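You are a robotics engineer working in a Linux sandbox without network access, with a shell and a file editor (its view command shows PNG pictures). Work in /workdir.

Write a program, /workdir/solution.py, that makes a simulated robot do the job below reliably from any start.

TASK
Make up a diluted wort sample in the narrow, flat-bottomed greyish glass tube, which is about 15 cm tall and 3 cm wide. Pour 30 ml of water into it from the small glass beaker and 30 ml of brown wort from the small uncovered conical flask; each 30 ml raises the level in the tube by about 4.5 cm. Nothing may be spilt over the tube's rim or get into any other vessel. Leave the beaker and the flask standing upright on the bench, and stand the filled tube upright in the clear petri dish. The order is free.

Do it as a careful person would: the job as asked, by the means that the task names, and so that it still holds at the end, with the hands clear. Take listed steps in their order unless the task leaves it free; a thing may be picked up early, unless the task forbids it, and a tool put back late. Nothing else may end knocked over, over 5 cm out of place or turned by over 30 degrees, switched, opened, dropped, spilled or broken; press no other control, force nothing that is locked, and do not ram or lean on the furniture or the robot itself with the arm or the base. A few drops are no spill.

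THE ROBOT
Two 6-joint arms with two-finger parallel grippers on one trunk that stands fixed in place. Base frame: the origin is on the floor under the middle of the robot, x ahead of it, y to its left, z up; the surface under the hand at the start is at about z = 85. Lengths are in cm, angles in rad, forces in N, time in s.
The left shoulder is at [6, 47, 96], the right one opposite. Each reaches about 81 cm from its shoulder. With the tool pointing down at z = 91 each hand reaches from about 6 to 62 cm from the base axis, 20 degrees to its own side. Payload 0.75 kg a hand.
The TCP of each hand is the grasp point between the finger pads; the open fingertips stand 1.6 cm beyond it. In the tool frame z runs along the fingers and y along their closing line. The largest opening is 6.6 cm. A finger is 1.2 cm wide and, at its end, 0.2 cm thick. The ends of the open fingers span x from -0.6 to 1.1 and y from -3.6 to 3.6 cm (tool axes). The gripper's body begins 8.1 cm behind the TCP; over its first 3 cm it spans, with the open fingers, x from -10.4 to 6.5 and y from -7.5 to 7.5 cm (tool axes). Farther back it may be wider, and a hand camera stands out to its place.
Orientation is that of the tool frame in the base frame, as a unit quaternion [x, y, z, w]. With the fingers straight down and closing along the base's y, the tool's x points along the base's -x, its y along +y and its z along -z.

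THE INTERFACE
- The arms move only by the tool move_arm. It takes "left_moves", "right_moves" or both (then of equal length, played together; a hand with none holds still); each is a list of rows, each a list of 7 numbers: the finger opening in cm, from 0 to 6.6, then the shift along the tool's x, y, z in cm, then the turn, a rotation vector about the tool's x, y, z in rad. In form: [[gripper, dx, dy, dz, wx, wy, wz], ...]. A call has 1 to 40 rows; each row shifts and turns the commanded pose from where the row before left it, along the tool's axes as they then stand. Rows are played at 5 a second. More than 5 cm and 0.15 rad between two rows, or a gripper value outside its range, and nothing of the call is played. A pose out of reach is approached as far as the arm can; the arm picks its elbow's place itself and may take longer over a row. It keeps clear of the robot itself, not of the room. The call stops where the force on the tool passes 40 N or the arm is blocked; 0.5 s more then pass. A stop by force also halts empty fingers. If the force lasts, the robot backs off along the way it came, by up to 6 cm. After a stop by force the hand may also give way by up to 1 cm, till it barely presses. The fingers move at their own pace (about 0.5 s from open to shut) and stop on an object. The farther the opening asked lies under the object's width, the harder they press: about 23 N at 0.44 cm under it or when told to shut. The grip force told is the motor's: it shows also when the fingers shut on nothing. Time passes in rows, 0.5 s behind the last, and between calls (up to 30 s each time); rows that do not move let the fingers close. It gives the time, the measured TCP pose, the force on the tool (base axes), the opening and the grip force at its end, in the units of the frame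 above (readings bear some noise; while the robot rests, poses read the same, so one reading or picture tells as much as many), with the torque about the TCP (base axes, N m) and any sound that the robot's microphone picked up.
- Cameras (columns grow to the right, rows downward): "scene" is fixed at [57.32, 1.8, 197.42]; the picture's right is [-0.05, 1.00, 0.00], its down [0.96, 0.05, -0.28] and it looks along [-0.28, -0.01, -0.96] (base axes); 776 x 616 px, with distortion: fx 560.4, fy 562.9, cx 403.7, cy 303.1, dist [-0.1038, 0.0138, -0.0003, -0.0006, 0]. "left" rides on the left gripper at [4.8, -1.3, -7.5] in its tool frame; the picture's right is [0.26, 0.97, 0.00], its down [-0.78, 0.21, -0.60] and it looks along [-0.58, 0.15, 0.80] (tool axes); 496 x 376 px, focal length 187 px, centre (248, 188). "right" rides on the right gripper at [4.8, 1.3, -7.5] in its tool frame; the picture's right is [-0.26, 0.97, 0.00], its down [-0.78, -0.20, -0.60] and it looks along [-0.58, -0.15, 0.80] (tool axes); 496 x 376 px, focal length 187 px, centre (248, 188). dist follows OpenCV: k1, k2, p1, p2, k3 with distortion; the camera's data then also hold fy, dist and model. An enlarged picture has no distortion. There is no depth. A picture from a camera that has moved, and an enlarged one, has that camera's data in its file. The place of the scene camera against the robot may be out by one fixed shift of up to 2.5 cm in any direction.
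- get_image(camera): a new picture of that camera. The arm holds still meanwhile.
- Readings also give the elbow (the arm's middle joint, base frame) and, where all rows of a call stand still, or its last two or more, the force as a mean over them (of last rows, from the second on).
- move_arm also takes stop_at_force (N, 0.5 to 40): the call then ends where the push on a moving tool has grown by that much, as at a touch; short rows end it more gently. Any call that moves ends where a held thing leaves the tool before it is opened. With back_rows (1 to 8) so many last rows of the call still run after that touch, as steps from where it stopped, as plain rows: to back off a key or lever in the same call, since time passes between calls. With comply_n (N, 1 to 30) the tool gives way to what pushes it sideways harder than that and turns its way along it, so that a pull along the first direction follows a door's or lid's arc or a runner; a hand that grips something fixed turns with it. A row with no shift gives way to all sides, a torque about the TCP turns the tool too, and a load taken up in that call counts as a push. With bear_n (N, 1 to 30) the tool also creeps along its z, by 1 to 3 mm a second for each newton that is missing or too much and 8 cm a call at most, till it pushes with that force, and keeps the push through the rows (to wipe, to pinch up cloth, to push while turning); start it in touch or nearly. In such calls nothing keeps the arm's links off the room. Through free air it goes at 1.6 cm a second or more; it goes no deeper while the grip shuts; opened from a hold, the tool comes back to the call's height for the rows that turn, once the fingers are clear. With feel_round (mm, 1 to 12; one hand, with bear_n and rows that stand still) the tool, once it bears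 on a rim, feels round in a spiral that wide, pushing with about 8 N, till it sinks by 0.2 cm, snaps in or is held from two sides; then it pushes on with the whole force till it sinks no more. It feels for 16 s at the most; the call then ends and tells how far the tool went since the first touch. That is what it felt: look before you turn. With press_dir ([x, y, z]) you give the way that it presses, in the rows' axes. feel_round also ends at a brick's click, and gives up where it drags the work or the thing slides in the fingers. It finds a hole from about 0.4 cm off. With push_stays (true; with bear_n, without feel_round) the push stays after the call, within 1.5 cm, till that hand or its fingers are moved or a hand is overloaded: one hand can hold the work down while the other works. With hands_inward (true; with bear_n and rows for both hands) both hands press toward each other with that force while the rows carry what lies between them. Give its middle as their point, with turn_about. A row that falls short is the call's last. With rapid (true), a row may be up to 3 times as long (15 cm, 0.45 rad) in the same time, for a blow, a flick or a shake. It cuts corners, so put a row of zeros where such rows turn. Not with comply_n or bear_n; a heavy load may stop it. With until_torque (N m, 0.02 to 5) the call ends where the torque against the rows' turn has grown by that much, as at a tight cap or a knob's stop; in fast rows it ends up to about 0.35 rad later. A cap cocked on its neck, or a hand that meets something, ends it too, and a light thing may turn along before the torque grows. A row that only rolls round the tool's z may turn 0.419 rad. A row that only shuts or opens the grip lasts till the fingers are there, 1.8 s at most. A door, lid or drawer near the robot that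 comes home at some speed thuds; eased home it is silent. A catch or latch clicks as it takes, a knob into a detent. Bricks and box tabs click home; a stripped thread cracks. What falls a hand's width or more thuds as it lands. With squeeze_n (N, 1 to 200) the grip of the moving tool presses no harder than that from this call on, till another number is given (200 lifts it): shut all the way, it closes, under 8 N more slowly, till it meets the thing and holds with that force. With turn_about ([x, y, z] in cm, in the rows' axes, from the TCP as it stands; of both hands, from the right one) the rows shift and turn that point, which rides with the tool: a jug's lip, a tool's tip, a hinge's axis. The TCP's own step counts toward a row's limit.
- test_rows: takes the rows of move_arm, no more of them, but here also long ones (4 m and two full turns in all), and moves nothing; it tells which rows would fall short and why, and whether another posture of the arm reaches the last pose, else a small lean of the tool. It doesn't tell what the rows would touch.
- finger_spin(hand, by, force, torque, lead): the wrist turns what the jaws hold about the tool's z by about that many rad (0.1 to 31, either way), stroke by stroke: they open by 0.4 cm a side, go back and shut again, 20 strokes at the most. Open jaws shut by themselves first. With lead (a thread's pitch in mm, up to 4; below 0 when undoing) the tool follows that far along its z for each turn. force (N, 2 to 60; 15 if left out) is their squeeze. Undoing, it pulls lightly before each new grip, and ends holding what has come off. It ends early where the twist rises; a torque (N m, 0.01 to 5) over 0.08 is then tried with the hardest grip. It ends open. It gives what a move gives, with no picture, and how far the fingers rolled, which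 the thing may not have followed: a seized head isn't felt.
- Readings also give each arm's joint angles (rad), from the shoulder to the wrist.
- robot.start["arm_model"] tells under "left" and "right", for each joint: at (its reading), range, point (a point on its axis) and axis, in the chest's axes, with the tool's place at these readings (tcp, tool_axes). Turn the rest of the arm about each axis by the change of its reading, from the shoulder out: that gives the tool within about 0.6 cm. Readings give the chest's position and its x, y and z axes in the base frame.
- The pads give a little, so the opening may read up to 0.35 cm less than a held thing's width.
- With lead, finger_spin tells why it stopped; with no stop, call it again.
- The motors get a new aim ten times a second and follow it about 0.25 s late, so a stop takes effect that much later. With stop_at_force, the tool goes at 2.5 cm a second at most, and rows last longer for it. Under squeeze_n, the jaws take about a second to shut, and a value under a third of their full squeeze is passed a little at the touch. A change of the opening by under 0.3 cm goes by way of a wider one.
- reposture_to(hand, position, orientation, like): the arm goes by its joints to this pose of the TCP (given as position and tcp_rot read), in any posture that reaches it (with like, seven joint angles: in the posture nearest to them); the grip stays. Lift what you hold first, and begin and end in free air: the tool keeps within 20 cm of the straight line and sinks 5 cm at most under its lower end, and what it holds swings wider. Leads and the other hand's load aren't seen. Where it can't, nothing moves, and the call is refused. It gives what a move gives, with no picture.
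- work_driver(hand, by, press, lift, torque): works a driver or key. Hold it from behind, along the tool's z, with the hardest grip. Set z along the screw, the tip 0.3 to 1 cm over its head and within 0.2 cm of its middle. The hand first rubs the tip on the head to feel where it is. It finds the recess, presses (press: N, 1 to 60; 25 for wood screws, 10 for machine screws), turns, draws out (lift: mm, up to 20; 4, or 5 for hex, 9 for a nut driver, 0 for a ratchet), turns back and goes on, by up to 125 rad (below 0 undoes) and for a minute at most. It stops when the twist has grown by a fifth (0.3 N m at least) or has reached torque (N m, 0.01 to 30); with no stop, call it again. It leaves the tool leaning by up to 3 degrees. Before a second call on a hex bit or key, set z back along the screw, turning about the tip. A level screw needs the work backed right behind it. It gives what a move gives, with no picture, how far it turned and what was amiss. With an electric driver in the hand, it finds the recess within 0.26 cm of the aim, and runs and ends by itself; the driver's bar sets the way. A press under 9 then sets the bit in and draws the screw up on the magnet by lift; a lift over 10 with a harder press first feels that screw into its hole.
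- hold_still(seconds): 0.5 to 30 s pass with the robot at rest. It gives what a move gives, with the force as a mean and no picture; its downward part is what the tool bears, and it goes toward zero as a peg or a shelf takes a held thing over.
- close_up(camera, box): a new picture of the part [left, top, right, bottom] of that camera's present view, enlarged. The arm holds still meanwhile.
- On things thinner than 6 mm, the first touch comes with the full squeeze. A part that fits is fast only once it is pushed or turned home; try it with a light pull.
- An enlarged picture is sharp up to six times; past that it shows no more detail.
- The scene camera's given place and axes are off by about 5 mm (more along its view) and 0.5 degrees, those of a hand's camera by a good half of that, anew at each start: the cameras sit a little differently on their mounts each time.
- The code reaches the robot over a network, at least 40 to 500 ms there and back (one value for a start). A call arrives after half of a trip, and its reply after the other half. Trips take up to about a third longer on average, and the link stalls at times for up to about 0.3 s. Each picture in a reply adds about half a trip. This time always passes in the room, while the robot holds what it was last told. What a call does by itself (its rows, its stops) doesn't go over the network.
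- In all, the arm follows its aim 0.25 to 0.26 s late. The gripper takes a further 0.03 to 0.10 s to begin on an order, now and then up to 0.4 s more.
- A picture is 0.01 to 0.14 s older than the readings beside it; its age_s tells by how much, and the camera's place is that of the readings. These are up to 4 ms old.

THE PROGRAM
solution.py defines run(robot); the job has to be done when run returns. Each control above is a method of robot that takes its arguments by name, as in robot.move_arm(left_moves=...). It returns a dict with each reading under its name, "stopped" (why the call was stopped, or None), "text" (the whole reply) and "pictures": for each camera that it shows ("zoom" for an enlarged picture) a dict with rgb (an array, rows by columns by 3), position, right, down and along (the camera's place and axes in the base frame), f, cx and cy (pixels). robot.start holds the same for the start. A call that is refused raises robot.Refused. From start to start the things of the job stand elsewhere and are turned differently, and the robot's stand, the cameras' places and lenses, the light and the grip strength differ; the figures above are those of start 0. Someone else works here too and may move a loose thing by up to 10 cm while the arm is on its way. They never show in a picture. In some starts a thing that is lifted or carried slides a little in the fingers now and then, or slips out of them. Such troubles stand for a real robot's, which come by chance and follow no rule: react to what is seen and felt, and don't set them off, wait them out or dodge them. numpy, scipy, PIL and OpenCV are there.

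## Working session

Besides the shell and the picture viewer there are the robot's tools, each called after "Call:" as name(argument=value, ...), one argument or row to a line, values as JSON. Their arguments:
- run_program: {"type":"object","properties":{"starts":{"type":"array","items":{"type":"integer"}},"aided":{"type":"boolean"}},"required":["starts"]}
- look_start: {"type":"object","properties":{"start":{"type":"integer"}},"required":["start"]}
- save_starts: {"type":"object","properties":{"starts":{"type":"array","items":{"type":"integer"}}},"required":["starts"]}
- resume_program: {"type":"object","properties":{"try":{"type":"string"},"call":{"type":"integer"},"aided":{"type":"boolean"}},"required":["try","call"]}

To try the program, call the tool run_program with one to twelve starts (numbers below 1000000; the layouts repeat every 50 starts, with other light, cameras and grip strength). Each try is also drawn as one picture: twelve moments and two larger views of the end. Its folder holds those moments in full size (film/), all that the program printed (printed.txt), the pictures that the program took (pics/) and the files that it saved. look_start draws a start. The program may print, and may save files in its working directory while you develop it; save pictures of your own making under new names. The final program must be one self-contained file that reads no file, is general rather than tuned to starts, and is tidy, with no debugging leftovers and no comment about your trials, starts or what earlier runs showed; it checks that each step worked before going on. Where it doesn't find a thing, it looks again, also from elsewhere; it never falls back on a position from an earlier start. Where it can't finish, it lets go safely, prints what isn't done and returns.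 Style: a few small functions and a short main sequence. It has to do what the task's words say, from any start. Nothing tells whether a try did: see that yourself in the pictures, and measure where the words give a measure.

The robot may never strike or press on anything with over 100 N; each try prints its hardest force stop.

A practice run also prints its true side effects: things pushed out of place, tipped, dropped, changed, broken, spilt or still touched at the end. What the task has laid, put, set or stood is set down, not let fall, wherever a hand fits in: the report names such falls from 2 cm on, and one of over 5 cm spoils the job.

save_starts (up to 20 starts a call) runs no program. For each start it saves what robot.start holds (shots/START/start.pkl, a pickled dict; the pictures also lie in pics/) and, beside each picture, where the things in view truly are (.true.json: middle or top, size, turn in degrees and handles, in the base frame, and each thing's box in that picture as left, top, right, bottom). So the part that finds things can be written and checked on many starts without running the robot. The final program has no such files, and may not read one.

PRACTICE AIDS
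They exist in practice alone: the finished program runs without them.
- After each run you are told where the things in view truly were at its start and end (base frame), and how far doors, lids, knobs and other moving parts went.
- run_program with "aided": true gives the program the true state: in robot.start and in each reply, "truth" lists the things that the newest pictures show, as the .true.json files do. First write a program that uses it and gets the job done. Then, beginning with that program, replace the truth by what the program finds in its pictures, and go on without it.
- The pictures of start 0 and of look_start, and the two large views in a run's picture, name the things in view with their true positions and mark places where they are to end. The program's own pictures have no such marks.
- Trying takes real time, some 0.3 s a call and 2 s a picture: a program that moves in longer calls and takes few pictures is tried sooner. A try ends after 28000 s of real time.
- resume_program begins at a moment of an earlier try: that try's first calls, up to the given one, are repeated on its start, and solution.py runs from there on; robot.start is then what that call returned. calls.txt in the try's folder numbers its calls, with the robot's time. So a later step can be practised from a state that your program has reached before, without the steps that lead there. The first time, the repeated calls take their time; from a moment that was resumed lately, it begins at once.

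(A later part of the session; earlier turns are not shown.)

```bash
cd /workdir; ls; wc main.py; cat main.py
```

```text
__pycache__
cam.py
camerr.py
dev_solution.py
ed.py
exp1.py
fr.py
fr2.py
g1.py
h1.py
h2.py
harness.py
lg.sh
lib.py
m.png
m0.png
m1.png
m2.png
m3.png
main.py
main_v1.py
main_v2.py
mont.py
o1.txt
o2.txt
off.py
offall.sh
ov.py
per.py
pics
rec.py
runs
shots
show.py
solution.py
st1.pkl
st2.pkl
start0
strip.py
t1.py
t2.py
t3.py
t4.py
t5.py
t6.py
t7.py
t8.py
tab.py
  962  5418 44306 main.py
"""Make up a diluted wort sample in the glass tube and stand it in the petri dish.

The arms are first calibrated against the scene camera. The tube is then stood where
both arms reach it. One hand pours while the other hand's camera watches lip and level.
The wort goes in first, so that its colour shows the level of both pours.

Lengths are in cm and angles in rad; poses are 4 x 4 matrices and pixels complex numbers.
A *stance* is [x, y, z, heading, tilt] of a vessel's lip; a *route* is a list of stances.
"""
from dataclasses import dataclass
from functools import cached_property

import cv2
import numpy as np
from numpy import pi, radians
from numpy.linalg import inv, norm
from scipy.interpolate import interp1d
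from scipy.optimize import least_squares
from scipy.spatial.transform import Rotation

BENCH = 85.0
CLUTTER_TOP = BENCH + 21        # unknown things on the bench are taken to be this high
LIFT = 17.0                     # a carried vessel passes over the other glassware
PORTION = 4.5                   # 30 ml raise the level in the tube by this much

UPPER_ARM, FOREARM, WRIST = 30.59, 30.0, 19.97
JOINT_RANGE = np.array([[-2.0, -1.2, 0.2, -2.95, 0.15, -2.95], [2.0, 1.4, 2.8, 2.95, 2.2, 2.95]])
FRICTION = radians([0.12, 0.95, 0.42, 0.3, 0.22, 0.25])     # each joint trails its command by this much
SAG = radians([0, 0.9, 0, 0, 0, 0])
FINGER = np.array([[x, y, z] for xs, thick, z in (((-0.12, 0.82), 0.05, 1.6), ((-2.0, 1.8), 2.2, -3.4))
                   for x in xs for y in (3.25, 3.3 + thick)])
HAND = np.array([[x, s * y, z, r] for x, y, z, r in (                     # balls: x, y, z, radius
    (0.3, 3.5, 1.0, 0.7), (0.2, 3.9, -2, 1.3), (0.4, 4.0, -5, 2.0), (0.4, 5.0, -9, 3.1))
    for s in (1, -1)] + [[0.4, 0, -9, 3.1], [4.3, 0, -9, 2.8], [-8, 0, -9, 3.6],
                         [0, 0, -14, 4], [0, 0, -20, 4]])
UP = np.array([0.0, 0.0, 1.0])
rng = np.random.default_rng(0)


class Mishap(Exception):
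    """A step did not work; it is undone and tried again."""


@dataclass(eq=False)
class Glass:
    """A round glass thing: its shape, how it is held and poured, and where it was last seen."""
    name: str
    profile: tuple              # (radius, height) from foot to rim
    rings: tuple                # the circles that show from above
    grip_at: tuple = (0, 0)     # (radius, height) of the grasp point
    grip_width: tuple = (0, 0)  # range of the opening when it is held
    pitch: tuple = (0, 0)       # range of the fingers' slope
    reach: float = 0            # how far from its shoulder an arm handles it with ease
    lip: float = 0              # radius of the point that it pours over
    onset: float = 0            # tilt at which it is expected to begin to pour
    fall: float = 0             # height of the lip over the tube's mouth while pouring
    throw: float = 0            # how far the stream moves on during that fall
    step: float = 0             # further tilt from one look at the level to the next
    foot: np.ndarray = None
    spout: float = None

    @property
    def radius(self):
        return max(r for r, _ in self.profile)

    @property
    def height(self):
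        return self.profile[-1][1]


# ---------------------------------------------------------------- geometry

def vec(*parts):
    return np.stack(np.broadcast_arrays(*parts), -1).astype(float)


def unit(v):
    return v / (norm(v, axis=-1, keepdims=True) + 1e-9)


def wrap(angle):
    return (angle + pi) % (2 * pi) - pi


def polar(radius, angle, height=0):
    return vec(radius * np.cos(angle), radius * np.sin(angle), height)


def circle(radius, height, n=16):
    return polar(radius, np.arange(n) * 2 * pi / n, height)


def pose(position=(0, 0, 0), a=0, b=0, c=0, axes="ZYZ"):
    """Pose from a position and three Euler angles; arrays give arrays of poses."""
    angles = vec(a, b, c)
    shape = angles.shape[:-1]
    T = np.tile(np.eye(4), np.broadcast_shapes(np.shape(position)[:-1], shape) + (1, 1))
    T[..., :3, :3] = Rotation.from_euler(axes, angles.reshape(-1, 3)).as_matrix().reshape(shape + (3, 3))
    T[..., :3, 3] = position
    return T


def nudge(x, pivot):
    """A small shift x[:3] and turn x[3:] about a pivot."""
    return pose(x[..., :3] + pivot, x[..., 3], x[..., 4], x[..., 5], "XYZ") @ pose(-pivot)


def lip_pose(stance):
    return pose(stance[..., :3], stance[..., 3], stance[..., 4])


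def placed(T, points):
    return points[..., :3] @ np.swapaxes(T[..., :3, :3], -1, -2) + T[..., None, :3, 3]


def blend(a, b, n):
    """n steps from a to b that start and end gently."""
    t = np.arange(1, n + 1)[:, None] / n
    return a + (b - a) * t * t * (3 - 2 * t)


def maximise(score, low, high, n=1500, rounds=7):
    """Random search that narrows in on its best samples. Gives the best one and its score."""
    low, high = np.asarray(low, float), np.asarray(high, float)
    x = rng.uniform(low, high, (n, len(low)))
    for i in range(rounds):
        scores = score(x)
        best = x[np.argsort(-scores)[:15]]
        spread = (high - low) * 0.1 * 0.65 ** i
        x = np.r_[best, np.clip(rng.normal(np.repeat(best, 15, 0), spread), low, high)]
    return best[0], scores.max()


def comfort(margins):
    """0 where all margins are 1 or more, and the lower the tighter they are."""
    return -(np.minimum(np.subtract(margins, 1), 0) ** 2).sum(0)


def sight_gap(eye, targets, centres, radii):
    """By how much the lines of sight from eye to the targets miss a set of balls."""
    ray = (targets - eye)[..., :, None, :]
    to = (centres - eye)[..., None, :, :]
    t = np.clip((to * ray).sum(-1) / (ray * ray).sum(-1), 0, 1)
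    return (norm(to - t[..., None] * ray, axis=-1) - radii).min((-1, -2))


# ---------------------------------------------------------------- pictures

def lookup(image, pixels):
    rows, columns = image.shape[:2]
    return image[np.clip(pixels.imag, 0, rows - 1).astype(int), np.clip(pixels.real, 0, columns - 1).astype(int)]


def framed(image):
    """The image with a border of zeros, which is what lookup then gives outside it."""
    return np.pad(image[1:-1, 1:-1], 1)


def fill_hull(image, pixels):
    corners = (16 * vec(pixels.real, pixels.imag)).astype(np.int32)
    return cv2.fillConvexPoly(image, cv2.convexHull(corners), 1, shift=4)


class Picture:
    def __init__(self, data, correction):
        self.rgb, self.data = data["rgb"], data
        camera = pose(data["position"])
        camera[:3, :3] = np.c_[data["right"], data["down"], data["along"]]
        camera = correction @ camera
        self.eye, self.axes = camera[:3, 3], camera[:3, :3]
        self._edges = {}

    def pixels(self, points):
        x, y, z = np.moveaxis((points - self.eye) @ self.axes, -1, 0)
        x, y, d = x / np.maximum(z, 0.1), y / np.maximum(z, 0.1), self.data
        k1, k2 = d.get("dist", (0, 0))[:2]
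        r2 = x * x + y * y
        bend = 1 + r2 * (k1 + k2 * r2)
        return d["cx"] + d["f"] * x * bend + 1j * (d["cy"] + d.get("fy", d["f"]) * y * bend)

    def scale(self, point):
        """Pixels per cm at a point."""
        return self.data["f"] / ((point - self.eye) @ self.axes[:, 2])

    def read(self, image, points):
        return lookup(image, self.pixels(points))

    def gradient(self, blur):
        grey = cv2.GaussianBlur(np.log(self.rgb.mean(2, dtype=np.float32) + 30), (0, 0), blur)
        return (cv2.Scharr(grey, -1, 1, 0) + 1j * cv2.Scharr(grey, -1, 0, 1)) / 32

    def edges(self, blur):
        """Doubled edge directions, of length near 1 on any edge that stands out of the grain."""
        if blur not in self._edges:
            g = self.gradient(0.8)
            e = -g * g / (abs(g) ** 2 + (3 * np.percentile(abs(g), 30) + 0.002) ** 2)
            e = cv2.GaussianBlur(e.real, (0, 0), blur) + 1j * cv2.GaussianBlur(e.imag, (0, 0), blur)
            self._edges[blur] = framed(e)
        return self._edges[blur]

    @cached_property
    def bench(self):
        """Mask of the bare bench: the largest bright region without edges."""
        grey = cv2.cvtColor(self.rgb, cv2.COLOR_RGB2GRAY)
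        plain = (abs(self.gradient(1.2)) < 0.016) & (grey > 0.8 * cv2.threshold(grey, 0, 1, cv2.THRESH_OTSU)[0])
        plain = cv2.morphologyEx(plain.astype(np.uint8), cv2.MORPH_OPEN, np.ones((7, 7)))
        labels = cv2.connectedComponents(plain, connectivity=4)[1]
        return (labels == np.bincount(labels.ravel(), plain.ravel()).argmax()).astype(np.uint8)

    @cached_property
    def tint(self):
        """Log colour relative to the bench's."""
        colour = np.log(cv2.GaussianBlur(self.rgb.astype(np.float32), (0, 0), 1) + 10)
        return colour - np.median(colour[self.bench > 0], 0)

    @cached_property
    def black(self):
        """1 where the picture is as dark as the robot."""
        value = self.rgb.max(2)
        return np.clip(2.5 - 4 * (value / max(np.percentile(value, 90), 1)), 0, 1).astype(np.float32)

    @cached_property
    def shown(self):
        """0 where the robot is in the way."""
        robot = cv2.morphologyEx(self.black.round(), cv2.MORPH_OPEN, np.ones((21, 21)))
        return framed(1 - cv2.dilate(robot, np.ones((9, 9))))


def contours(rings, walls, foot, axis, eye, n):
    """Circles and side outlines of a round thing as seen from eye, for many feet and axes."""
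    foot, axis = foot[..., None, :], axis[..., None, :]
    rise = ((eye - foot) * axis).sum(-1, keepdims=True)
    out = eye - foot - rise * axis
    u, v = unit(out), np.cross(axis, unit(out))
    t = np.linspace(0, 1, n + 1)[:, None]
    curves = [(r, h, 2 * pi * t) for r, h in rings]
    for (r0, h0), (r1, h1) in zip(walls, walls[1:]):
        if h1 - h0 > 2:
            r = r0 + (r1 - r0) * (rise - h0) / (h1 - h0)
            graze = np.arccos(np.clip(r / norm(out, axis=-1, keepdims=True), -1, 1))
            curves += [(r0 + (r1 - r0) * t[::3], h0 + (h1 - h0) * t[::3], a) for a in (graze, -graze)]
    return [foot + h * axis + r * (np.cos(a) * u + np.sin(a) * v) for r, h, a in curves]


def agreement(picture, curves, blur, masked=False):
    """How well curves in space follow the picture's edges: about 0 by chance, 1 at best."""
    total = seen = whole = 0
    for curve in curves:
        pixels = picture.pixels(curve)
        along, pixels = pixels[..., 2:] - pixels[..., :-2], pixels[..., 1:-1]
        length = abs(along) + 1e-6
        shown = lookup(picture.shown, pixels) if masked else 1
        total += (shown * (lookup(picture.edges(blur), pixels) * np.conj(along ** 2)).real / length).sum(-1)
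        seen += (shown * length).sum(-1)
        whole += length.sum(-1)
    return total / np.maximum(seen, 0.5 * whole)


def standing_match(picture, glass, feet, blur, n=60, masked=False):
    walls = glass.profile if glass.name == "tube" or picture.eye[2] < BENCH + 50 else ()
    return agreement(picture, contours(glass.rings, walls, feet, UP, picture.eye, n), blur, masked)


def likely_feet(picture, glass, others):
    """The three places on the bench where a wide picture looks most like the thing."""
    feet = vec(*np.mgrid[22:82:0.3, -60:80:0.3], BENCH).reshape(-1, 3)
    near_bench = cv2.dilate(picture.bench, np.ones((71, 71)))
    feet = feet[picture.read(framed(near_bench), feet) > 0]
    for other in others:
        feet = feet[norm(feet - other.foot, axis=1) > other.radius + glass.radius - 1]

    def share(mask, radius, height):
        return picture.read(mask, feet[:, None] + circle(radius, height, 12)).mean(1)

    red, green, blue = np.moveaxis(picture.tint, -1, 0)
    warm = red - blue
    if glass.name == "flask":
        colour = share((warm > 0.3) & (green - blue > 0.12), 2.8, 3) - share(warm > 0.3, 5.2, 2)
    elif glass.name == "beaker":
        colour = share((warm < -0.04) & (warm > -0.3) & (green > -0.7), 1.8, 2.5)
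    elif glass.name == "tube":
        colour = share((warm > -0.1) & (green < -0.1) & (green > -0.9), 1.0, 7)
    else:
        colour = share((abs(warm) < 0.1) & (green > -0.35), 3.2, 0)
    free = np.minimum(share(picture.bench, glass.radius + 2.5, glass.height / 2), 0.6)
    scores = standing_match(picture, glass, feet, 1.0, 24) + 0.5 * (colour + free)
    for _ in range(3):
        if scores.max(initial=0) > 0.7:
            foot = feet[scores.argmax()]
            scores[norm(feet - foot, axis=1) < 3] = 0
            yield foot


def fit_standing(picture, glass, near, depth=0.0):
    """The foot of the thing if it stands upright near that place, else None."""
    foot, score = maximise(lambda feet: standing_match(picture, glass, feet, 2.0, masked=True),
                           near - (1.5, 1.5, depth), near + (1.5, 1.5, depth), 4000)
    log("fit", glass.name, foot, round(score, 2))
    return foot if score > 0.26 else None


def fit_held(pictures, glass, body):
    """The true pose of a vessel that is held at about the pose body."""
    pivot = vec(-glass.grip_at[0], 0, glass.grip_at[1])
    reach = np.array([0.8, 1.5, 1.5, 0.3, 0.1, 0])

    def match(x, blur):
        T = body @ nudge(x, pivot)
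        views = [agreement(picture, contours((glass.profile[0], glass.rings[-1]), glass.profile, T[:, :3, 3],
                                             T[:, :3, 2], picture.eye, 48), blur) for picture in pictures]
        return np.mean(views, 0) * (1 - 0.1 * ((x[:, :5] / reach[:5]) ** 2).sum(1))

    rough, _ = maximise(lambda x: match(x, 5.0), -reach, reach, 4000)
    fits = [maximise(lambda x: match(x, 2.0), x0 - reach / 3, x0 + reach / 3) for x0 in (0 * rough, rough)]
    x, score = max(fits, key=lambda fit: fit[1])
    log("heldfit", x[:3], np.degrees(x[3:5]), [round(float(f[1]), 2) for f in fits])
    return body @ nudge(x, pivot)


def beaker_rim(spout, angles):
    """Points of the beaker's rim, at angles from its spout."""
    return polar(3.8 + 0.48 * np.exp(-(angles / 0.21) ** 2), spout + angles, 9.5)


def find_spout(picture, foot):
    headings = radians(np.arange(360.0))[:, None]
    rims = foot + beaker_rim(headings, np.linspace(-0.25, 0.25, 21))
    return headings[agreement(picture, [rims], 2.0).argmax(), 0]


def find_fingertips(picture, tool, tips):
    """Pixels of two points inside the open fingers, by matching their outlines; None if unclear."""
    scale, pixels, costs = picture.scale(tool[:3, 3]), picture.pixels(placed(tool, tips)), []
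    half, reach = int(1.4 * scale), np.arange(-int(5.5 * scale), int(5.5 * scale))
    shifts = reach + 1j * reach[:, None]
    for side, pixel in zip((1, -1), pixels):
        corner = pixel - half * (1 + 1j)
        shape = fill_hull(np.zeros((2 * half, 2 * half), np.float32),
< truncated lines 389-673 >
..., 6)[lab.arms.index(arm)]
            tips = placed(inv(nudge(x[:6], eye)) @ arm.forward(q + offsets), TIPS)
            error = (picture.pixels(tips) - pixels) / picture.scale(tips[0]) / 0.07
            errors += [error.real, error.imag]
        return np.concatenate(errors)

    x = least_squares(misfit, np.zeros(18), loss="soft_l1", f_scale=2).x
    log("calib", x[:3], np.degrees(x[3:]), (0.07 * misfit(x)[18:]).std().round(3))
    lab.scene_correction = nudge(x[:6], eye)
    lab.arms[0].offsets, lab.arms[1].offsets = x[6:].reshape(2, 6)


# ---------------------------------------------------------------- planning

def standing(glass, foot, heading, lift=0):
    """Stance of an upright vessel on or over the bench."""
    return vec(*np.moveaxis(foot + polar(glass.lip, heading, glass.height + lift), -1, 0), heading, 0)


def pouring(tube, glass, heading, lift):
    """Stances that bring a vessel from behind the tube to the end of a pour."""
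    return [vec(*np.moveaxis(tube.foot + polar(-back, heading, tube.height + rise), -1, 0), heading, tilt)
            for back, rise, tilt in ((4, lift + 1, 0.65 * glass.onset), (glass.throw, glass.fall + 1.5, glass.onset - 0.2),
                                     (glass.throw, glass.fall, glass.onset + 0.25))]


def body_pose(glass):
    """Pose of a vessel's foot in the frame of its lip."""
    return pose((-glass.lip, 0, -glass.height))


def grasp_pose(glass, yaw, pitch):
    """Pose of the tool in the frame of the lip."""
    return body_pose(glass) @ pose((-glass.grip_at[0], 0, glass.grip_at[1]), yaw, pi / 2 + pitch)


def plan(lab, glass, place=None):
    """Choose arm, grasp and route to stand a vessel at a place or, with no place, to pour from it."""
    radii, heights = np.transpose(glass.profile)
    h = np.linspace(radii[0] / 2, glass.height - radii[-1] / 2, 5)
    ball_radii = np.r_[HAND[:, 3], 1.1 * np.interp(h, heights, radii)]

    def build(yaw, x):
        pitch, start, turn, lift, end_lift = x.T
        route = [standing(glass, glass.foot, start, height) for height in (0, lift)]
        if place is None:
            route += pouring(lab.tube, glass, start + turn, end_lift)
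        else:
            route += [standing(glass, place, start + turn, height) for height in (end_lift, 0)]
        return grasp_pose(glass, yaw, pitch), np.array(route)

    def margins(arm, yaw, x):
        grasp, route = build(yaw, x)
        found = []
        for leg, (a, b) in enumerate(zip(route, route[1:])):
            lips = lip_pose(np.linspace(a, b, 12 if leg == 1 else 3))
            tools = lips @ grasp
            balls = np.concatenate([placed(tools, HAND), placed(lips @ body_pose(glass), np.outer(h, UP))], -2)
            gap = lab.clearance(balls, ball_radii, [glass, lab.tube] if leg > 1 and place is None else [glass])
            jump = abs(np.diff(arm.joints(tools), axis=0)).max((0, 2))
            found += [np.minimum(arm.ease(tools).min(0), 3 - 2 * jump), gap.min(0) / 4 + 0.4]
        return np.array(found)

    def merit(arm, yaw, x):
        pitch, start, turn, lift, end_lift = x.T
        facing = lab.other(arm).bearing(lab.tube.foot) if place is None else arm.bearing(place)
        return (comfort(margins(arm, yaw, x)) + 0.005 * (lift + end_lift - 2 * LIFT) - 0.02 * abs(turn)
                - (pitch - np.mean(glass.pitch)) ** 2 - np.maximum(np.cos(start + turn - facing) - 0.2, 0) ** 2)

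    spout, leeway = (0, pi) if glass.spout is None else (glass.spout, 0 if place is None else 2.4)
    low, high = (glass.pitch[0], spout - leeway, -3.6, 4, 4), (glass.pitch[1], spout + leeway, 3.6, LIFT, LIFT)
    options = [(arm, yaw, *maximise(lambda x: merit(arm, yaw, x), low, high))
               for arm in lab.arms for yaw in (pi / 2, -pi / 2)]
    arm, yaw, x, score = max(options, key=lambda option: option[3])
    log("plan", glass.name, arm.name, int(np.sign(yaw)), x, round(score, 2), margins(arm, yaw, x[None])[:, 0])
    if margins(arm, yaw, x[None]).min() < -0.2:
        raise Mishap(f"there is no free way to handle the {glass.name}")
    return Carrier(lab, arm, glass, *build(yaw, x))


def handy_place(lab, glass, reaches):
    """A free place within each (arm, reach); the thing's present one if that is about as good."""
    def merit(feet):
        margins = [(lab.wide["scene"].read(lab.room, feet) - glass.radius - 1) / 3,
                   (lab.clearance(feet[:, None], glass.radius, [glass]) - 2) / 6,
                   (norm(feet - lab.dish.foot, axis=1) - glass.radius - 5.5) / 3]
        margins += [1 + (reach - arm.distance(feet)) / 8 for arm, reach in reaches]
        return np.minimum(np.min(margins, 0), 1) + 0.1 * np.minimum(margins, 2).mean(0)

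    foot, score = maximise(merit, (28, -30, BENCH), (55, 30, BENCH))
    log("station", glass.name, foot, round(score, 2), merit(glass.foot[None]))
    return glass.foot if merit(glass.foot[None])[0] > score - 0.25 else foot


def watching_pose(lab, arm, pourer):
    """A pose of the free hand whose camera sees the whole tube and the pouring lip from the side."""
    foot, heading = lab.tube.foot, pourer.route[-1][3]
    busy = placed(lip_pose(pourer.route[2:]) @ pourer.grasp, HAND).reshape(-1, 3)
    radii = np.tile(HAND[:, 3], len(pourer.route) - 2)

    def build(x):
        azimuth, distance, height, pitch = x.T
        lens = foot + polar(distance, heading + azimuth, height)
        return pose(lens, heading + azimuth + pi - 0.2 * arm.side, pi / 2 + pitch) @ pose(-arm.lens)

    def merit(x):
        tools = build(x)
        hand, lens = placed(tools, HAND), placed(tools, arm.lens[None])
        apart = (norm(hand[:, :, None] - busy, axis=-1) - HAND[:, 3:] - radii).min((1, 2))
        sight = sight_gap(lens, foot + np.outer((0, 8, 15), UP), busy[-2 * len(HAND):], radii[-2 * len(HAND):])
        ray = foot + (lens - foot) * np.linspace(0.15, 0.6, 8)[:, None]
        margins = [arm.ease(tools), (apart - 2) / 4, sight + 1.5, lab.clearance(hand, HAND[:, 3]) / 3,
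                   lab.clearance(ray, 0, [lab.tube, lab.dish]) / 2.5]
        return np.minimum(np.min(margins, 0), 1) - norm((abs(x) - (1.0, 21, 30, 1.0)) * (0.6, 0.04, 0.04, 1), axis=1)

    x, score = maximise(merit, (-2, 18, 26, 0.8), (2, 28, 34, 1.15))
    log("watch", x, round(score, 2))
    if arm.ease(build(x)) < 0:
        raise Mishap("the free hand cannot watch the tube")
    return build(x)


# ---------------------------------------------------------------- handling

class Carrier:
    """An arm that takes a vessel along a route. Used in a with block, at whose end the vessel
    stands on the bench again and the arm is parked, whatever has happened."""

    def __init__(self, lab, arm, glass, grasp, route):
        self.lab, self.arm, self.glass, self.grasp, self.route = lab, arm, glass, grasp, route
        self.stance, self.passed, self.holding = route[1], 1, False

    def move(self, stance, speed=10):
        change = stance - self.stance
        seconds = max(norm(change[:3]) / speed, norm(change[3:]) / 0.3)
        way, self.stance = blend(self.stance, stance, int(5 * seconds) + 2), stance
        try:
            self.arm.play(self.arm.joints(lip_pose(way) @ self.grasp))
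        except Mishap:
            lip = self.arm.tool @ inv(self.grasp)
            self.stance = way[norm(lip_pose(way) - lip, axis=(1, 2)).argmin()]
            raise
        finally:
            lost = self.holding and self.arm.width < 0.12
            self.holding &= not lost
        if lost:
            raise Mishap(f"the {self.glass.name} slipped from the fingers")

    def go(self, index):
        """Along the route, forward or back, to the stance of that index."""
        while self.passed != index:
            following = self.passed + np.sign(index - self.passed)
            self.move(self.route[following])
            self.passed = following

    def hover(self, stance, height):
        self.move(stance + (0, 0, height, 0, 0))
        self.arm.settle()

    def measure(self, pictures):
        """See how the vessel sits in the fingers now, and move the hand to make up for it."""
        mark("held", self)
        tool, body = self.arm.tool, body_pose(self.glass)
        self.grasp = body @ inv(fit_held(pictures, self.glass, tool @ inv(self.grasp) @ body)) @ tool
        self.arm.play(blend(self.arm.goal, self.arm.joints(lip_pose(self.stance) @ self.grasp), 8))
        mark("measured", self)

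    def take(self):
        arm, glass = self.arm, self.glass
        arm.swing(lip_pose(self.stance) @ self.grasp)
        self.hover(self.route[0], 5)
        planned = glass.foot
        self.lab.look(arm.name)
        mark("hover", self)
        if not self.lab.confirm(glass, planned, arm.name) and not self.lab.confirm(glass, planned):
            raise Mishap(f"the {glass.name} has been moved")
        self.route[:2, :3] += glass.foot - planned
        self.hover(self.route[0], 4)
        self.move(self.route[0], 4)
        arm.settle()
        mark("before grip", self)
        arm.set_jaws(0, squeeze_n=6)
        arm.set_jaws(0, squeeze_n=200)
        mark("gripped", self)
        if not glass.grip_width[0] < arm.width < glass.grip_width[1]:
            raise Mishap(f"the grip on the {glass.name} missed")
        self.holding = True
        self.move(self.route[1], 7)
        mark("lifted", self)

    def set_down(self, stance):
        self.hover(stance, 3)
        self.measure([self.lab.look(self.arm.name)])
        self.hover(stance, 1.5)
        self.move(stance - (0, 0, 0.5, 0, 0), 2)
        mark("down", self)
        self.holding = False
        self.arm.set_jaws(self.arm.width + 0.6, self.arm.width + 1.5, 6.6)
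        mark("released", self)

    def __enter__(self):
        return self

    def __exit__(self, *error):
        if self.holding:
            self.move(self.route[self.passed])
            self.go(1)
            self.set_down(self.route[0])
        self.arm.set_jaws(6.6)
        self.move(self.route[self.passed])
        self.arm.park()


class Gauge:
    """The free hand's camera, set to watch the tube from the side. It parks at the end of a with block."""

    def __init__(self, lab, pourer):
        self.lab, self.arm = lab, lab.other(pourer.arm)
        self.post = watching_pose(lab, self.arm, pourer)
        self.shift, self.before = np.zeros(3), None

    def view(self):
        picture = self.lab.zoom(self.arm.name, self.lab.tube.foot + 12.5 * UP, 11)
        picture.eye += self.shift
        return picture

    def take_post(self):
        self.arm.swing(self.post)
        self.arm.rest()
        self.lab.look(self.arm.name)
        seen = fit_standing(self.view(), self.lab.tube, self.lab.tube.foot, 1.2)
        if seen is None:
            raise Mishap("the tube has been moved")
        self.shift = self.lab.tube.foot - seen

    def far_wall(self):
        """Log blue light from the inside of the tube's far wall, a row for each 0.05 cm of height."""
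        picture, foot = self.view(), self.lab.tube.foot
        away = np.arctan2(*(foot - picture.eye)[1::-1]) + np.linspace(-0.9, 0.9, 21)
        blue = cv2.GaussianBlur(picture.rgb[..., 2].astype(np.float32), (0, 0), 1)
        return np.log(picture.read(blue, foot + polar(1.45, away, np.arange(0, 14, 0.05)[:, None])) + 10)

    def read(self):
        """The level in the tube: the top of what has grown darker since the first reading."""
        wall = self.far_wall()
        self.before = wall if self.before is None else self.before
        change = wall - self.before
        darker = (change < np.percentile(change[-60:], 65) - 0.07).mean(1)
        edge = np.convolve(darker, np.repeat([-1, 1], 12) / 12, "same")[:240]
        if edge.max() > 0.5:
            self.lab.level = 0.05 * edge.argmax()
        return self.lab.level

    def __enter__(self):
        return self

    def __exit__(self, *error):
        self.arm.park()


def stand(lab, glass, place, marker=None):
    """Stand a vessel at a place on the bench; marker is a thing that has to be there still."""
    if norm(place - glass.foot) < 1:
        return
    with plan(lab, glass, place) as hand:
        hand.take()
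        hand.go(2)
        hand.set_down(hand.route[3])
    lab.survey()


def arrange(lab, vessels):
    """Bring the vessels and the tube within easy reach of the arms that are to pour."""
    reaches = [(arm, 76) for arm in lab.arms]
    for glass in vessels:
        reaches.append((min(lab.arms, key=lambda arm: arm.distance(glass.foot)), glass.reach))
        if reaches[-1][0].distance(glass.foot) > glass.reach:
            stand(lab, glass, handy_place(lab, glass, [(reaches[-1][0], glass.reach - 5)]))
    stand(lab, lab.tube, handy_place(lab, lab.tube, reaches))


def trickle(hand, gauge, tilt, target):
    """Tilt on from that angle, slowly, till the level is about to reach the target; gives the last angle."""
    level = hand.lab.level
    while tilt < hand.route[-1, 4]:
        hand.arm.correct()
        hand.move(np.r_[hand.route[-1, :4], tilt], 3)
        before, level = level, gauge.read()
        mark("level %.2f" % level, hand, seen=hand.lab.tube.foot - gauge.shift)
        rise = np.clip(level - before, 0, 0.8)
        if level + rise > target * (1 - 0.016 * target):        # under the stream the level reads low
            break
        tilt += hand.glass.step * (rise < 0.3)
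    hand.move(hand.stance + (0, 0, 0.8, 0, -0.12))
    return tilt


def pour(lab, glass, target):
    """Pour from a vessel till the liquid in the tube stands at the target height."""
    with plan(lab, glass) as hand, Gauge(lab, hand) as gauge:
        hand.take()
        hand.go(2)
        gauge.take_post()
        tilt = glass.onset - 0.1
        for _ in range(3):
            hand.go(3)
            hand.arm.settle()
            hand.arm.rest()
            hand.measure([gauge.view(), lab.zoom("scene", hand.stance[:3] - polar(4, hand.stance[3]), 10)])
            mark("level %.2f" % gauge.read(), hand, seen=lab.tube.foot - gauge.shift)
            tilt = trickle(hand, gauge, tilt, target) - 2 * glass.step
            hand.move(hand.route[3])
            mark("after level %.2f" % gauge.read(), hand, seen=lab.tube.foot - gauge.shift)
            hand.go(2)
            mark("final level %.2f" % gauge.read(), hand, seen=lab.tube.foot - gauge.shift)
            if lab.level > target - 0.6:
                break
    lab.survey()


def log(*a): pass
def mark(*a, **k): pass


def run(robot):
    lab = Lab(robot)
    for arm in lab.arms:
        arm.park()
    calibrate(lab)
    lab.survey()
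    for step in (lambda: arrange(lab, [lab.flask, lab.beaker]), lambda: pour(lab, lab.flask, PORTION), lambda: pour(lab, lab.beaker, lab.level + PORTION),
                 lambda: stand(lab, lab.tube, lab.dish.foot, lab.dish)):
        for attempt in range(2):
            try:
                step()
                break
            except Mishap as why:
                print(why)
                log(why)
                lab.survey()
```

```bash
cd /workdir; sed -n 330,680p main.py
```

```text
def find_fingertips(picture, tool, tips):
    """Pixels of two points inside the open fingers, by matching their outlines; None if unclear."""
    scale, pixels, costs = picture.scale(tool[:3, 3]), picture.pixels(placed(tool, tips)), []
    half, reach = int(1.4 * scale), np.arange(-int(5.5 * scale), int(5.5 * scale))
    shifts = reach + 1j * reach[:, None]
    for side, pixel in zip((1, -1), pixels):
        corner = pixel - half * (1 + 1j)
        shape = fill_hull(np.zeros((2 * half, 2 * half), np.float32),
                          picture.pixels(placed(tool, FINGER * (1, side, 1))) - corner)
        cost = cv2.matchTemplate(picture.black, shape, cv2.TM_SQDIFF) / shape.sum()
        costs.append(lookup(np.pad(cost, 1, constant_values=9), corner + shifts))
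    slack = np.ones((int(scale), int(scale)))
    best = [(cost + cv2.erode(other, slack)).argmin() for cost, other in zip(costs, costs[::-1])]
    log("tips", [round(float(cost.flat[i]), 2) for cost, i in zip(costs, best)])
    if max(cost.flat[i] for cost, i in zip(costs, best)) < 0.2:
        return pixels + shifts.flat[best]


# ---------------------------------------------------------------- arms

class Arm:
    """One arm, moved by its true joint angles: the readings plus the calibrated offsets."""

    def __init__(self, lab, name, side):
        self.lab, self.name, self.side = lab, name, side
        self.shoulder = np.array([6.0, 47.0 * side, 96.0])
        self.offsets = np.zeros(6)
        self.lead = -SAG                # how far the command is set off to make up for load
        self.sense = np.zeros(6)        # which way each joint last moved
        self.opening = 6.6
        self.command = self.reading
        self.goal = self.aim = self.joints(self.reading)
        self.lens = (inv(self.reading) @ np.r_[lab.robot.start["pictures"][name]["position"], 1])[:3]

    def forward(self, q):
        q = np.moveaxis(q, -1, 0)
        return (pose(self.shoulder, q[0], q[1]) @ pose(UPPER_ARM * UP, 0, q[2])
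                @ pose(FOREARM * UP, *q[3:]) @ pose(WRIST * UP))

    def joints(self, tool):
        wrist = tool[..., :3, 3] - WRIST * tool[..., :3, 2] - self.shoulder
        span = norm(wrist, axis=-1)
        elbow = np.arccos(np.clip((span ** 2 - UPPER_ARM ** 2 - FOREARM ** 2) / (2 * UPPER_ARM * FOREARM), -1, 1))
        turn = np.arctan2(wrist[..., 1], wrist[..., 0])
        lean = np.arccos(wrist[..., 2] / span) - np.arcsin(FOREARM * np.sin(elbow) / span)
        rest = np.swapaxes(pose(a=turn, b=lean + elbow)[..., :3, :3], -1, -2) @ tool[..., :3, :3]
        return vec(turn, lean, elbow, np.arctan2(rest[..., 1, 2], rest[..., 0, 2]),
                   np.arccos(np.clip(rest[..., 2, 2], -1, 1)), np.arctan2(rest[..., 2, 1], -rest[..., 2, 0]))

    def ease(self, tool):
        """1 or more for a pose well within reach, below 0 for one out of reach."""
        q = self.joints(tool)
        span = norm(tool[..., :3, 3] - WRIST * tool[..., :3, 2] - self.shoulder, axis=-1)
        room = np.minimum(q - JOINT_RANGE[0], JOINT_RANGE[1] - q).min(-1)
        return np.minimum(room / 0.25, (UPPER_ARM + FOREARM - 0.5 - span) / 2)

    def bearing(self, point):
        return np.arctan2(point[1] - self.shoulder[1], point[0] - self.shoulder[0])

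    def distance(self, points):
        return norm((points - self.shoulder)[..., :2], axis=-1)

    @property
    def reading(self):
        T = pose(self.lab.state[self.name + "_position"])
        T[:3, :3] = Rotation.from_quat(self.lab.state[self.name + "_tcp_rot"]).as_matrix()
        return T

    @property
    def tool(self):
        return self.forward(self.joints(self.reading) + self.offsets)

    @property
    def width(self):
        return self.lab.state[self.name + "_grip_width"]

    def motor_angles(self, q):
        """What to command for the joints to reach q."""
        self.sense = np.clip(self.sense + (q + self.lead - self.aim) / 0.004, -1, 1)
        self.aim = q + self.lead
        return self.aim - self.offsets + FRICTION * self.sense

    def play(self, path, **options):
        """Go through a list of joint angles, one a row."""
        for first in range(0, len(path), 40):
            part = np.array(path[first:first + 40])
            poses = self.forward(np.array([self.motor_angles(q) for q in part]))
            steps = inv(np.r_[[self.command], poses[:-1]]) @ poses
            rows = np.c_[np.full(len(part), self.opening), steps[:, :3, 3],
                         Rotation.from_matrix(steps[:, :3, :3]).as_rotvec()]
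            reply = self.lab.state = self.lab.robot.move_arm(**{self.name + "_moves": rows.tolist()}, **options)
            self.command, self.goal = poses[-1], part[-1]
            if reply["stopped"] or "out of reach" in reply["text"]:
                self.command, self.goal, self.lead = self.reading, self.joints(self.tool), -SAG
                raise Mishap(reply["stopped"] or f"the {self.name} hand fell short")

    def safest_way(self, end):
        """Joint angles from here to the end, arched as much as it takes to pass over the bench."""
        t = np.linspace(0, 1, 21)[:, None]
        arches = np.arange(0, 1, 0.1)[:, None, None]
        ways = self.goal + t * (end - self.goal) - arches * np.sin(pi * t) * (0, 1, 0, 0, 0, 0)
        hand, other = placed(self.forward(ways), HAND), placed(self.lab.other(self).tool, HAND)
        apart = (norm(hand[..., None, :] - other, axis=-1) - HAND[:, 3:] - HAND[:, 3]).min((-1, -2))
        margins = [((hand[..., 2] - HAND[:, 3]).min(-1) - CLUTTER_TOP) / 5, apart / 4,
                   (ways[..., 1] - JOINT_RANGE[0, 1]) / 0.1]
        return ways[(comfort(margins).sum(1) - 0.1 * arches.ravel()).argmax()]

    def swing(self, tool):
        """Move the empty hand through free air."""
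        self.goal, self.lead = self.goal + self.lead + SAG, -SAG
        way = self.safest_way(self.joints(tool))
        steps = inv(self.forward(way[:-1])) @ self.forward(way[1:])
        rows = np.maximum(norm(steps[:, :3, 3], axis=1) / 3, Rotation.from_matrix(steps[:, :3, :3]).magnitude() / 0.11)
        rows = np.r_[0, np.cumsum(rows + 1e-3)]
        self.play(interp1d(rows / rows[-1], way, axis=0)(blend(0, 1, int(1.5 * rows[-1]) + 2).ravel()))

    def rest(self):
        """Take the push against friction off the joints, so that they don't creep on."""
        self.sense, self.aim = np.zeros(6), self.goal + self.lead
        self.play([self.goal])

    def correct(self):
        """Take the present error into the lead; gives that error at the fingertips."""
        self.lead = np.clip(self.lead + 0.6 * (self.goal - self.joints(self.tool)), -0.04, 0.04)
        return norm((self.forward(self.goal) - self.tool)[:3, 3])

    def settle(self):
        for _ in range(5):
            if self.correct() < 0.2:
                break
            self.play([self.goal])

    def set_jaws(self, *openings, **options):
        for self.opening in openings:
            self.play([self.goal] * 3, **options)

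    def park(self):
        self.swing(pose((14, 25 * self.side, 118), -1.2 * self.side, pi))


# ---------------------------------------------------------------- the bench

class Lab:
    """The robot and what it knows of the bench."""

    def __init__(self, robot):
        self.robot, self.state = robot, robot.start
        self.arms = [Arm(self, "left", 1), Arm(self, "right", -1)]
        self.scene_correction = np.eye(4)
        self.wide = {}                  # each camera's last whole picture
        self.clutter = self.room = None
        self.level = 0.0                # of the liquid in the tube
        self.flask = Glass("flask", ((4.2, 0), (4.2, 1.8), (1.7, 11.0), (1.7, 13.9), (1.9, 14.2)),
                           ((4.1, 1.2), (1.82, 14.1)), grip_at=(0, 12.1), grip_width=(2.9, 3.9), pitch=(0.17, 0.33),
                           reach=70, lip=1.85, onset=radians(82), fall=1.9, throw=0.85, step=radians(0.6))
        self.beaker = Glass("beaker", ((3.4, 0), (3.4, 8.8), (3.8, 9.5)),
                            ((3.38, 8.8), (3.8, 9.5)), grip_at=(3.3, 8.0), grip_width=(0.13, 0.9), pitch=(1.0, pi - 1.0),
                            reach=54, lip=4.25, onset=radians(66), fall=1.2, throw=0.65, step=radians(1))
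        self.dish = Glass("dish", ((4.4, 0), (4.4, 1.4)), ((4.33, 1.4),))
        self.tube = Glass("tube", ((1.56, 0), (1.56, 15)), ((1.56, 0), (1.56, 15)),
                          grip_at=(0, 12.5), grip_width=(2.5, 3.4), pitch=(0.17, 1.0))
        self.things = [self.flask, self.beaker, self.dish, self.tube]

    def other(self, arm):
        return self.arms[arm is self.arms[0]]

    def correction(self, camera):
        return next((arm.tool @ inv(arm.reading) for arm in self.arms if arm.name == camera), self.scene_correction)

    def look(self, camera):
        data = self.robot.get_image(camera=camera)["pictures"][camera]
        self.wide[camera] = Picture(data, self.correction(camera))
        return self.wide[camera]

    def zoom(self, camera, point, radius):
        """A close-up of what lies within radius of a point; the camera stands as at its last look."""
        wide = self.wide[camera]
        size = np.array(wide.rgb.shape[1::-1])
        half = size * np.clip(radius * wide.scale(point) / size[1], 1 / 12, 1 / 2)
        pixel = wide.pixels(point)
        middle = np.clip((pixel.real, pixel.imag), half, size - half)
        reply = self.robot.close_up(camera=camera, box=np.r_[middle - half, middle + half].tolist())
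        return Picture(reply["pictures"]["zoom"], self.correction(camera))

    def confirm(self, glass, near, camera="scene"):
        """Whether the thing stands near that place; if so, note exactly where."""
        picture = self.zoom(camera, near + UP * glass.height / 2, 10)
        foot = fit_standing(picture, glass, near, 0 if camera == "scene" else 0.7)
        if foot is not None:
            glass.foot = vec(*foot[:2], BENCH)
            return picture

    def search(self, things, camera):
        """Look for the things all over one camera's view; gives those that were not found."""
        wide, missing = self.look(camera), []
        for glass in things:
            others = [other for other in self.things[:min(self.things.index(glass), 2)]
                      if other.foot is not None and other not in missing]
            pictures = (self.confirm(glass, foot, camera) for foot in likely_feet(wide, glass, others))
            picture = next(filter(None, pictures), None)
            if picture is None:
                missing.append(glass)
            elif glass is self.beaker:
                glass.spout = find_spout(picture, glass.foot)
        return missing

    def survey(self):
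        """Find all four things, with the hands' cameras where the scene camera fails, and map the rest."""
        missing = self.search(self.things, "scene")
        for arm, turn in [(arm, turn) for turn in (0.8, 0.3, -0.3) for arm in self.arms]:
            if missing:
                arm.swing(pose(arm.shoulder + polar(30, -turn * arm.side, 24), -turn * arm.side, pi - 0.15))
                missing = self.search(missing, arm.name)
                arm.park()
        if missing:
            raise Mishap("not seen standing on the bench: " + ", ".join(glass.name for glass in missing))
        self.map_clutter(self.things)
        log("survey", [(g.name, g.foot[:2] - self.robot.truth[g.name]["centre"][:2] if g.name in self.robot.truth else g.foot[:2]) for g in self.things])

    def map_clutter(self, known):
        """Distances in the scene picture to unknown things (clutter), and to those or the bench's edge (room)."""
        wide = self.wide["scene"]
        grid = vec(*np.mgrid[15:100:0.5, -90:100:2], BENCH).reshape(-1, 3)
        front = np.percentile(grid[wide.read(framed(wide.bench), grid) > 0, 0], 1)
        top = fill_hull(np.zeros_like(wide.bench), wide.pixels(grid[grid[:, 0] > front + 1]))
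        free = wide.bench.copy()
        for glass in known:
            fill_hull(free, wide.pixels(glass.foot + np.concatenate([circle(r + 2, h) for r, h in glass.profile])))
        free = cv2.morphologyEx(free, cv2.MORPH_CLOSE, np.ones((11, 11)))
        taken = top & (1 - free)
        inside, outside, self.room = (cv2.distanceTransform(mask, cv2.DIST_L2, 5) / wide.scale(vec(45, 10, BENCH))
                                      for mask in (taken, 1 - taken, top & free))
        self.clutter = outside - inside + 1

    def clearance(self, centres, radii, ignore=()):
        """The least gap between a set of balls and what stands on the bench."""
        wide, z = self.wide["scene"], centres[..., 2]
        beside = np.maximum(wide.read(self.clutter, centres), wide.read(self.clutter, centres * (1, 1, 0) + BENCH * UP))
        gap = np.maximum(beside, z - CLUTTER_TOP)
        for glass in self.things:
            if glass not in (*ignore, self.dish) and glass.foot is not None:
                radius, height = np.transpose(glass.profile)
                beside = norm((centres - glass.foot)[..., :2], axis=-1) - np.interp(z - BENCH, height, radius)
                gap = np.minimum(gap, np.maximum(beside, z - BENCH - glass.height))
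        return (gap - radii).min(-1)


# ---------------------------------------------------------------- calibration

TIPS = np.array([[0.35, 3.5, 0.8], [0.35, -3.5, 0.8]])


def showing_poses(lab, arm):
    """Poses as unlike each other as can be that show the fingertips against the bare bench."""
    wide = lab.wide["scene"]
    x, y, z, yaw, pitch, roll = rng.uniform((30, -10, 112, -1, -0.3, -1), (50, 28, 135, 1, 0.8, 1), (6000, 6)).T
    y = y * arm.side
    tools = pose(vec(x, y, z), arm.bearing((x, y)) + yaw, pi / 2 + pitch, roll)
    hand, tips = placed(tools, HAND), placed(tools, TIPS)
    tools = tools[(arm.ease(tools) > 1) & ((hand[..., 2] - HAND[:, 3]).min(1) > CLUTTER_TOP + 4)
                  & (wide.read(lab.room, tips).min(1) > 3) & (sight_gap(wide.eye, tips, hand[:, 6:], HAND[6:, 3]) > 1.5)]
    postures = arm.joints(tools) * (2, 3, 2, 0.6, 1.5, 0.3)
    novelty = norm(postures - postures.mean(0), axis=1) + 9
    for _ in range(min(16, len(tools))):
        i = novelty.argmax()
        novelty = np.minimum(novelty, norm(postures - postures[i], axis=1))
        yield tools[i]


def calibrate(lab):
    """Fit the offsets of all joints and the scene camera's true place to pictures of the fingertips."""
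    eye = lab.look("scene").eye
    lab.map_clutter([])
    sightings = []
    for arm in lab.arms:
        found = []
        for tool in showing_poses(lab, arm):
            arm.swing(tool)
            picture = lab.zoom("scene", arm.tool[:3, 3], 9)
            pixels = find_fingertips(picture, arm.tool, TIPS)
            if pixels is not None:
                found.append((arm, arm.joints(arm.reading), picture, pixels))
            if len(found) == 8:
                break
        arm.park()
        if len(found) < 5:
            raise Mishap(f"the {arm.name} fingertips were not seen")
        sightings += found

    def misfit(x):
        errors = [x / np.r_[[1.3] * 3, [0.006] * 3, [0.02, 0.02, 0.02, 0.05, 0.05, 0.05] * 2]]
        for arm, q, picture, pixels in sightings:
            offsets = x[6:].reshape(2, 6)[lab.arms.index(arm)]
            tips = placed(inv(nudge(x[:6], eye)) @ arm.forward(q + offsets), TIPS)
            error = (picture.pixels(tips) - pixels) / picture.scale(tips[0]) / 0.07
            errors += [error.real, error.imag]
        return np.concatenate(errors)

    x = least_squares(misfit, np.zeros(18), loss="soft_l1", f_scale=2).x
    log("calib", x[:3], np.degrees(x[3:]), (0.07 * misfit(x)[18:]).std().round(3))
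    lab.scene_correction = nudge(x[:6], eye)
    lab.arms[0].offsets, lab.arms[1].offsets = x[6:].reshape(2, 6)


# ---------------------------------------------------------------- planning

def standing(glass, foot, heading, lift=0):
    """Stance of an upright vessel on or over the bench."""
    return vec(*np.moveaxis(foot + polar(glass.lip, heading, glass.height + lift), -1, 0), heading, 0)


def pouring(tube, glass, heading, lift):
    """Stances that bring a vessel from behind the tube to the end of a pour."""
    return [vec(*np.moveaxis(tube.foot + polar(-back, heading, tube.height + rise), -1, 0), heading, tilt)
            for back, rise, tilt in ((4, lift + 1, 0.65 * glass.onset), (glass.throw, glass.fall + 1.5, glass.onset - 0.2),
                                     (glass.throw, glass.fall, glass.onset + 0.25))]


def body_pose(glass):
    """Pose of a vessel's foot in the frame of its lip."""
    return pose((-glass.lip, 0, -glass.height))


def grasp_pose(glass, yaw, pitch):
    """Pose of the tool in the frame of the lip."""
    return body_pose(glass) @ pose((-glass.grip_at[0], 0, glass.grip_at[1]), yaw, pi / 2 + pitch)


def plan(lab, glass, place=None):
    """Choose arm, grasp and route to stand a vessel at a place or, with no place, to pour from it."""
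    radii, heights = np.transpose(glass.profile)
    h = np.linspace(radii[0] / 2, glass.height - radii[-1] / 2, 5)
    ball_radii = np.r_[HAND[:, 3], 1.1 * np.interp(h, heights, radii)]

    def build(yaw, x):
        pitch, start, turn, lift, end_lift = x.T
        route = [standing(glass, glass.foot, start, height) for height in (0, lift)]
        if place is None:
            route += pouring(lab.tube, glass, start + turn, end_lift)
        else:
            route += [standing(glass, place, start + turn, height) for height in (end_lift, 0)]
        return grasp_pose(glass, yaw, pitch), np.array(route)

    def margins(arm, yaw, x):
        grasp, route = build(yaw, x)
        found = []
        for leg, (a, b) in enumerate(zip(route, route[1:])):
            lips = lip_pose(np.linspace(a, b, 12 if leg == 1 else 3))
            tools = lips @ grasp
            balls = np.concatenate([placed(tools, HAND), placed(lips @ body_pose(glass), np.outer(h, UP))], -2)
```

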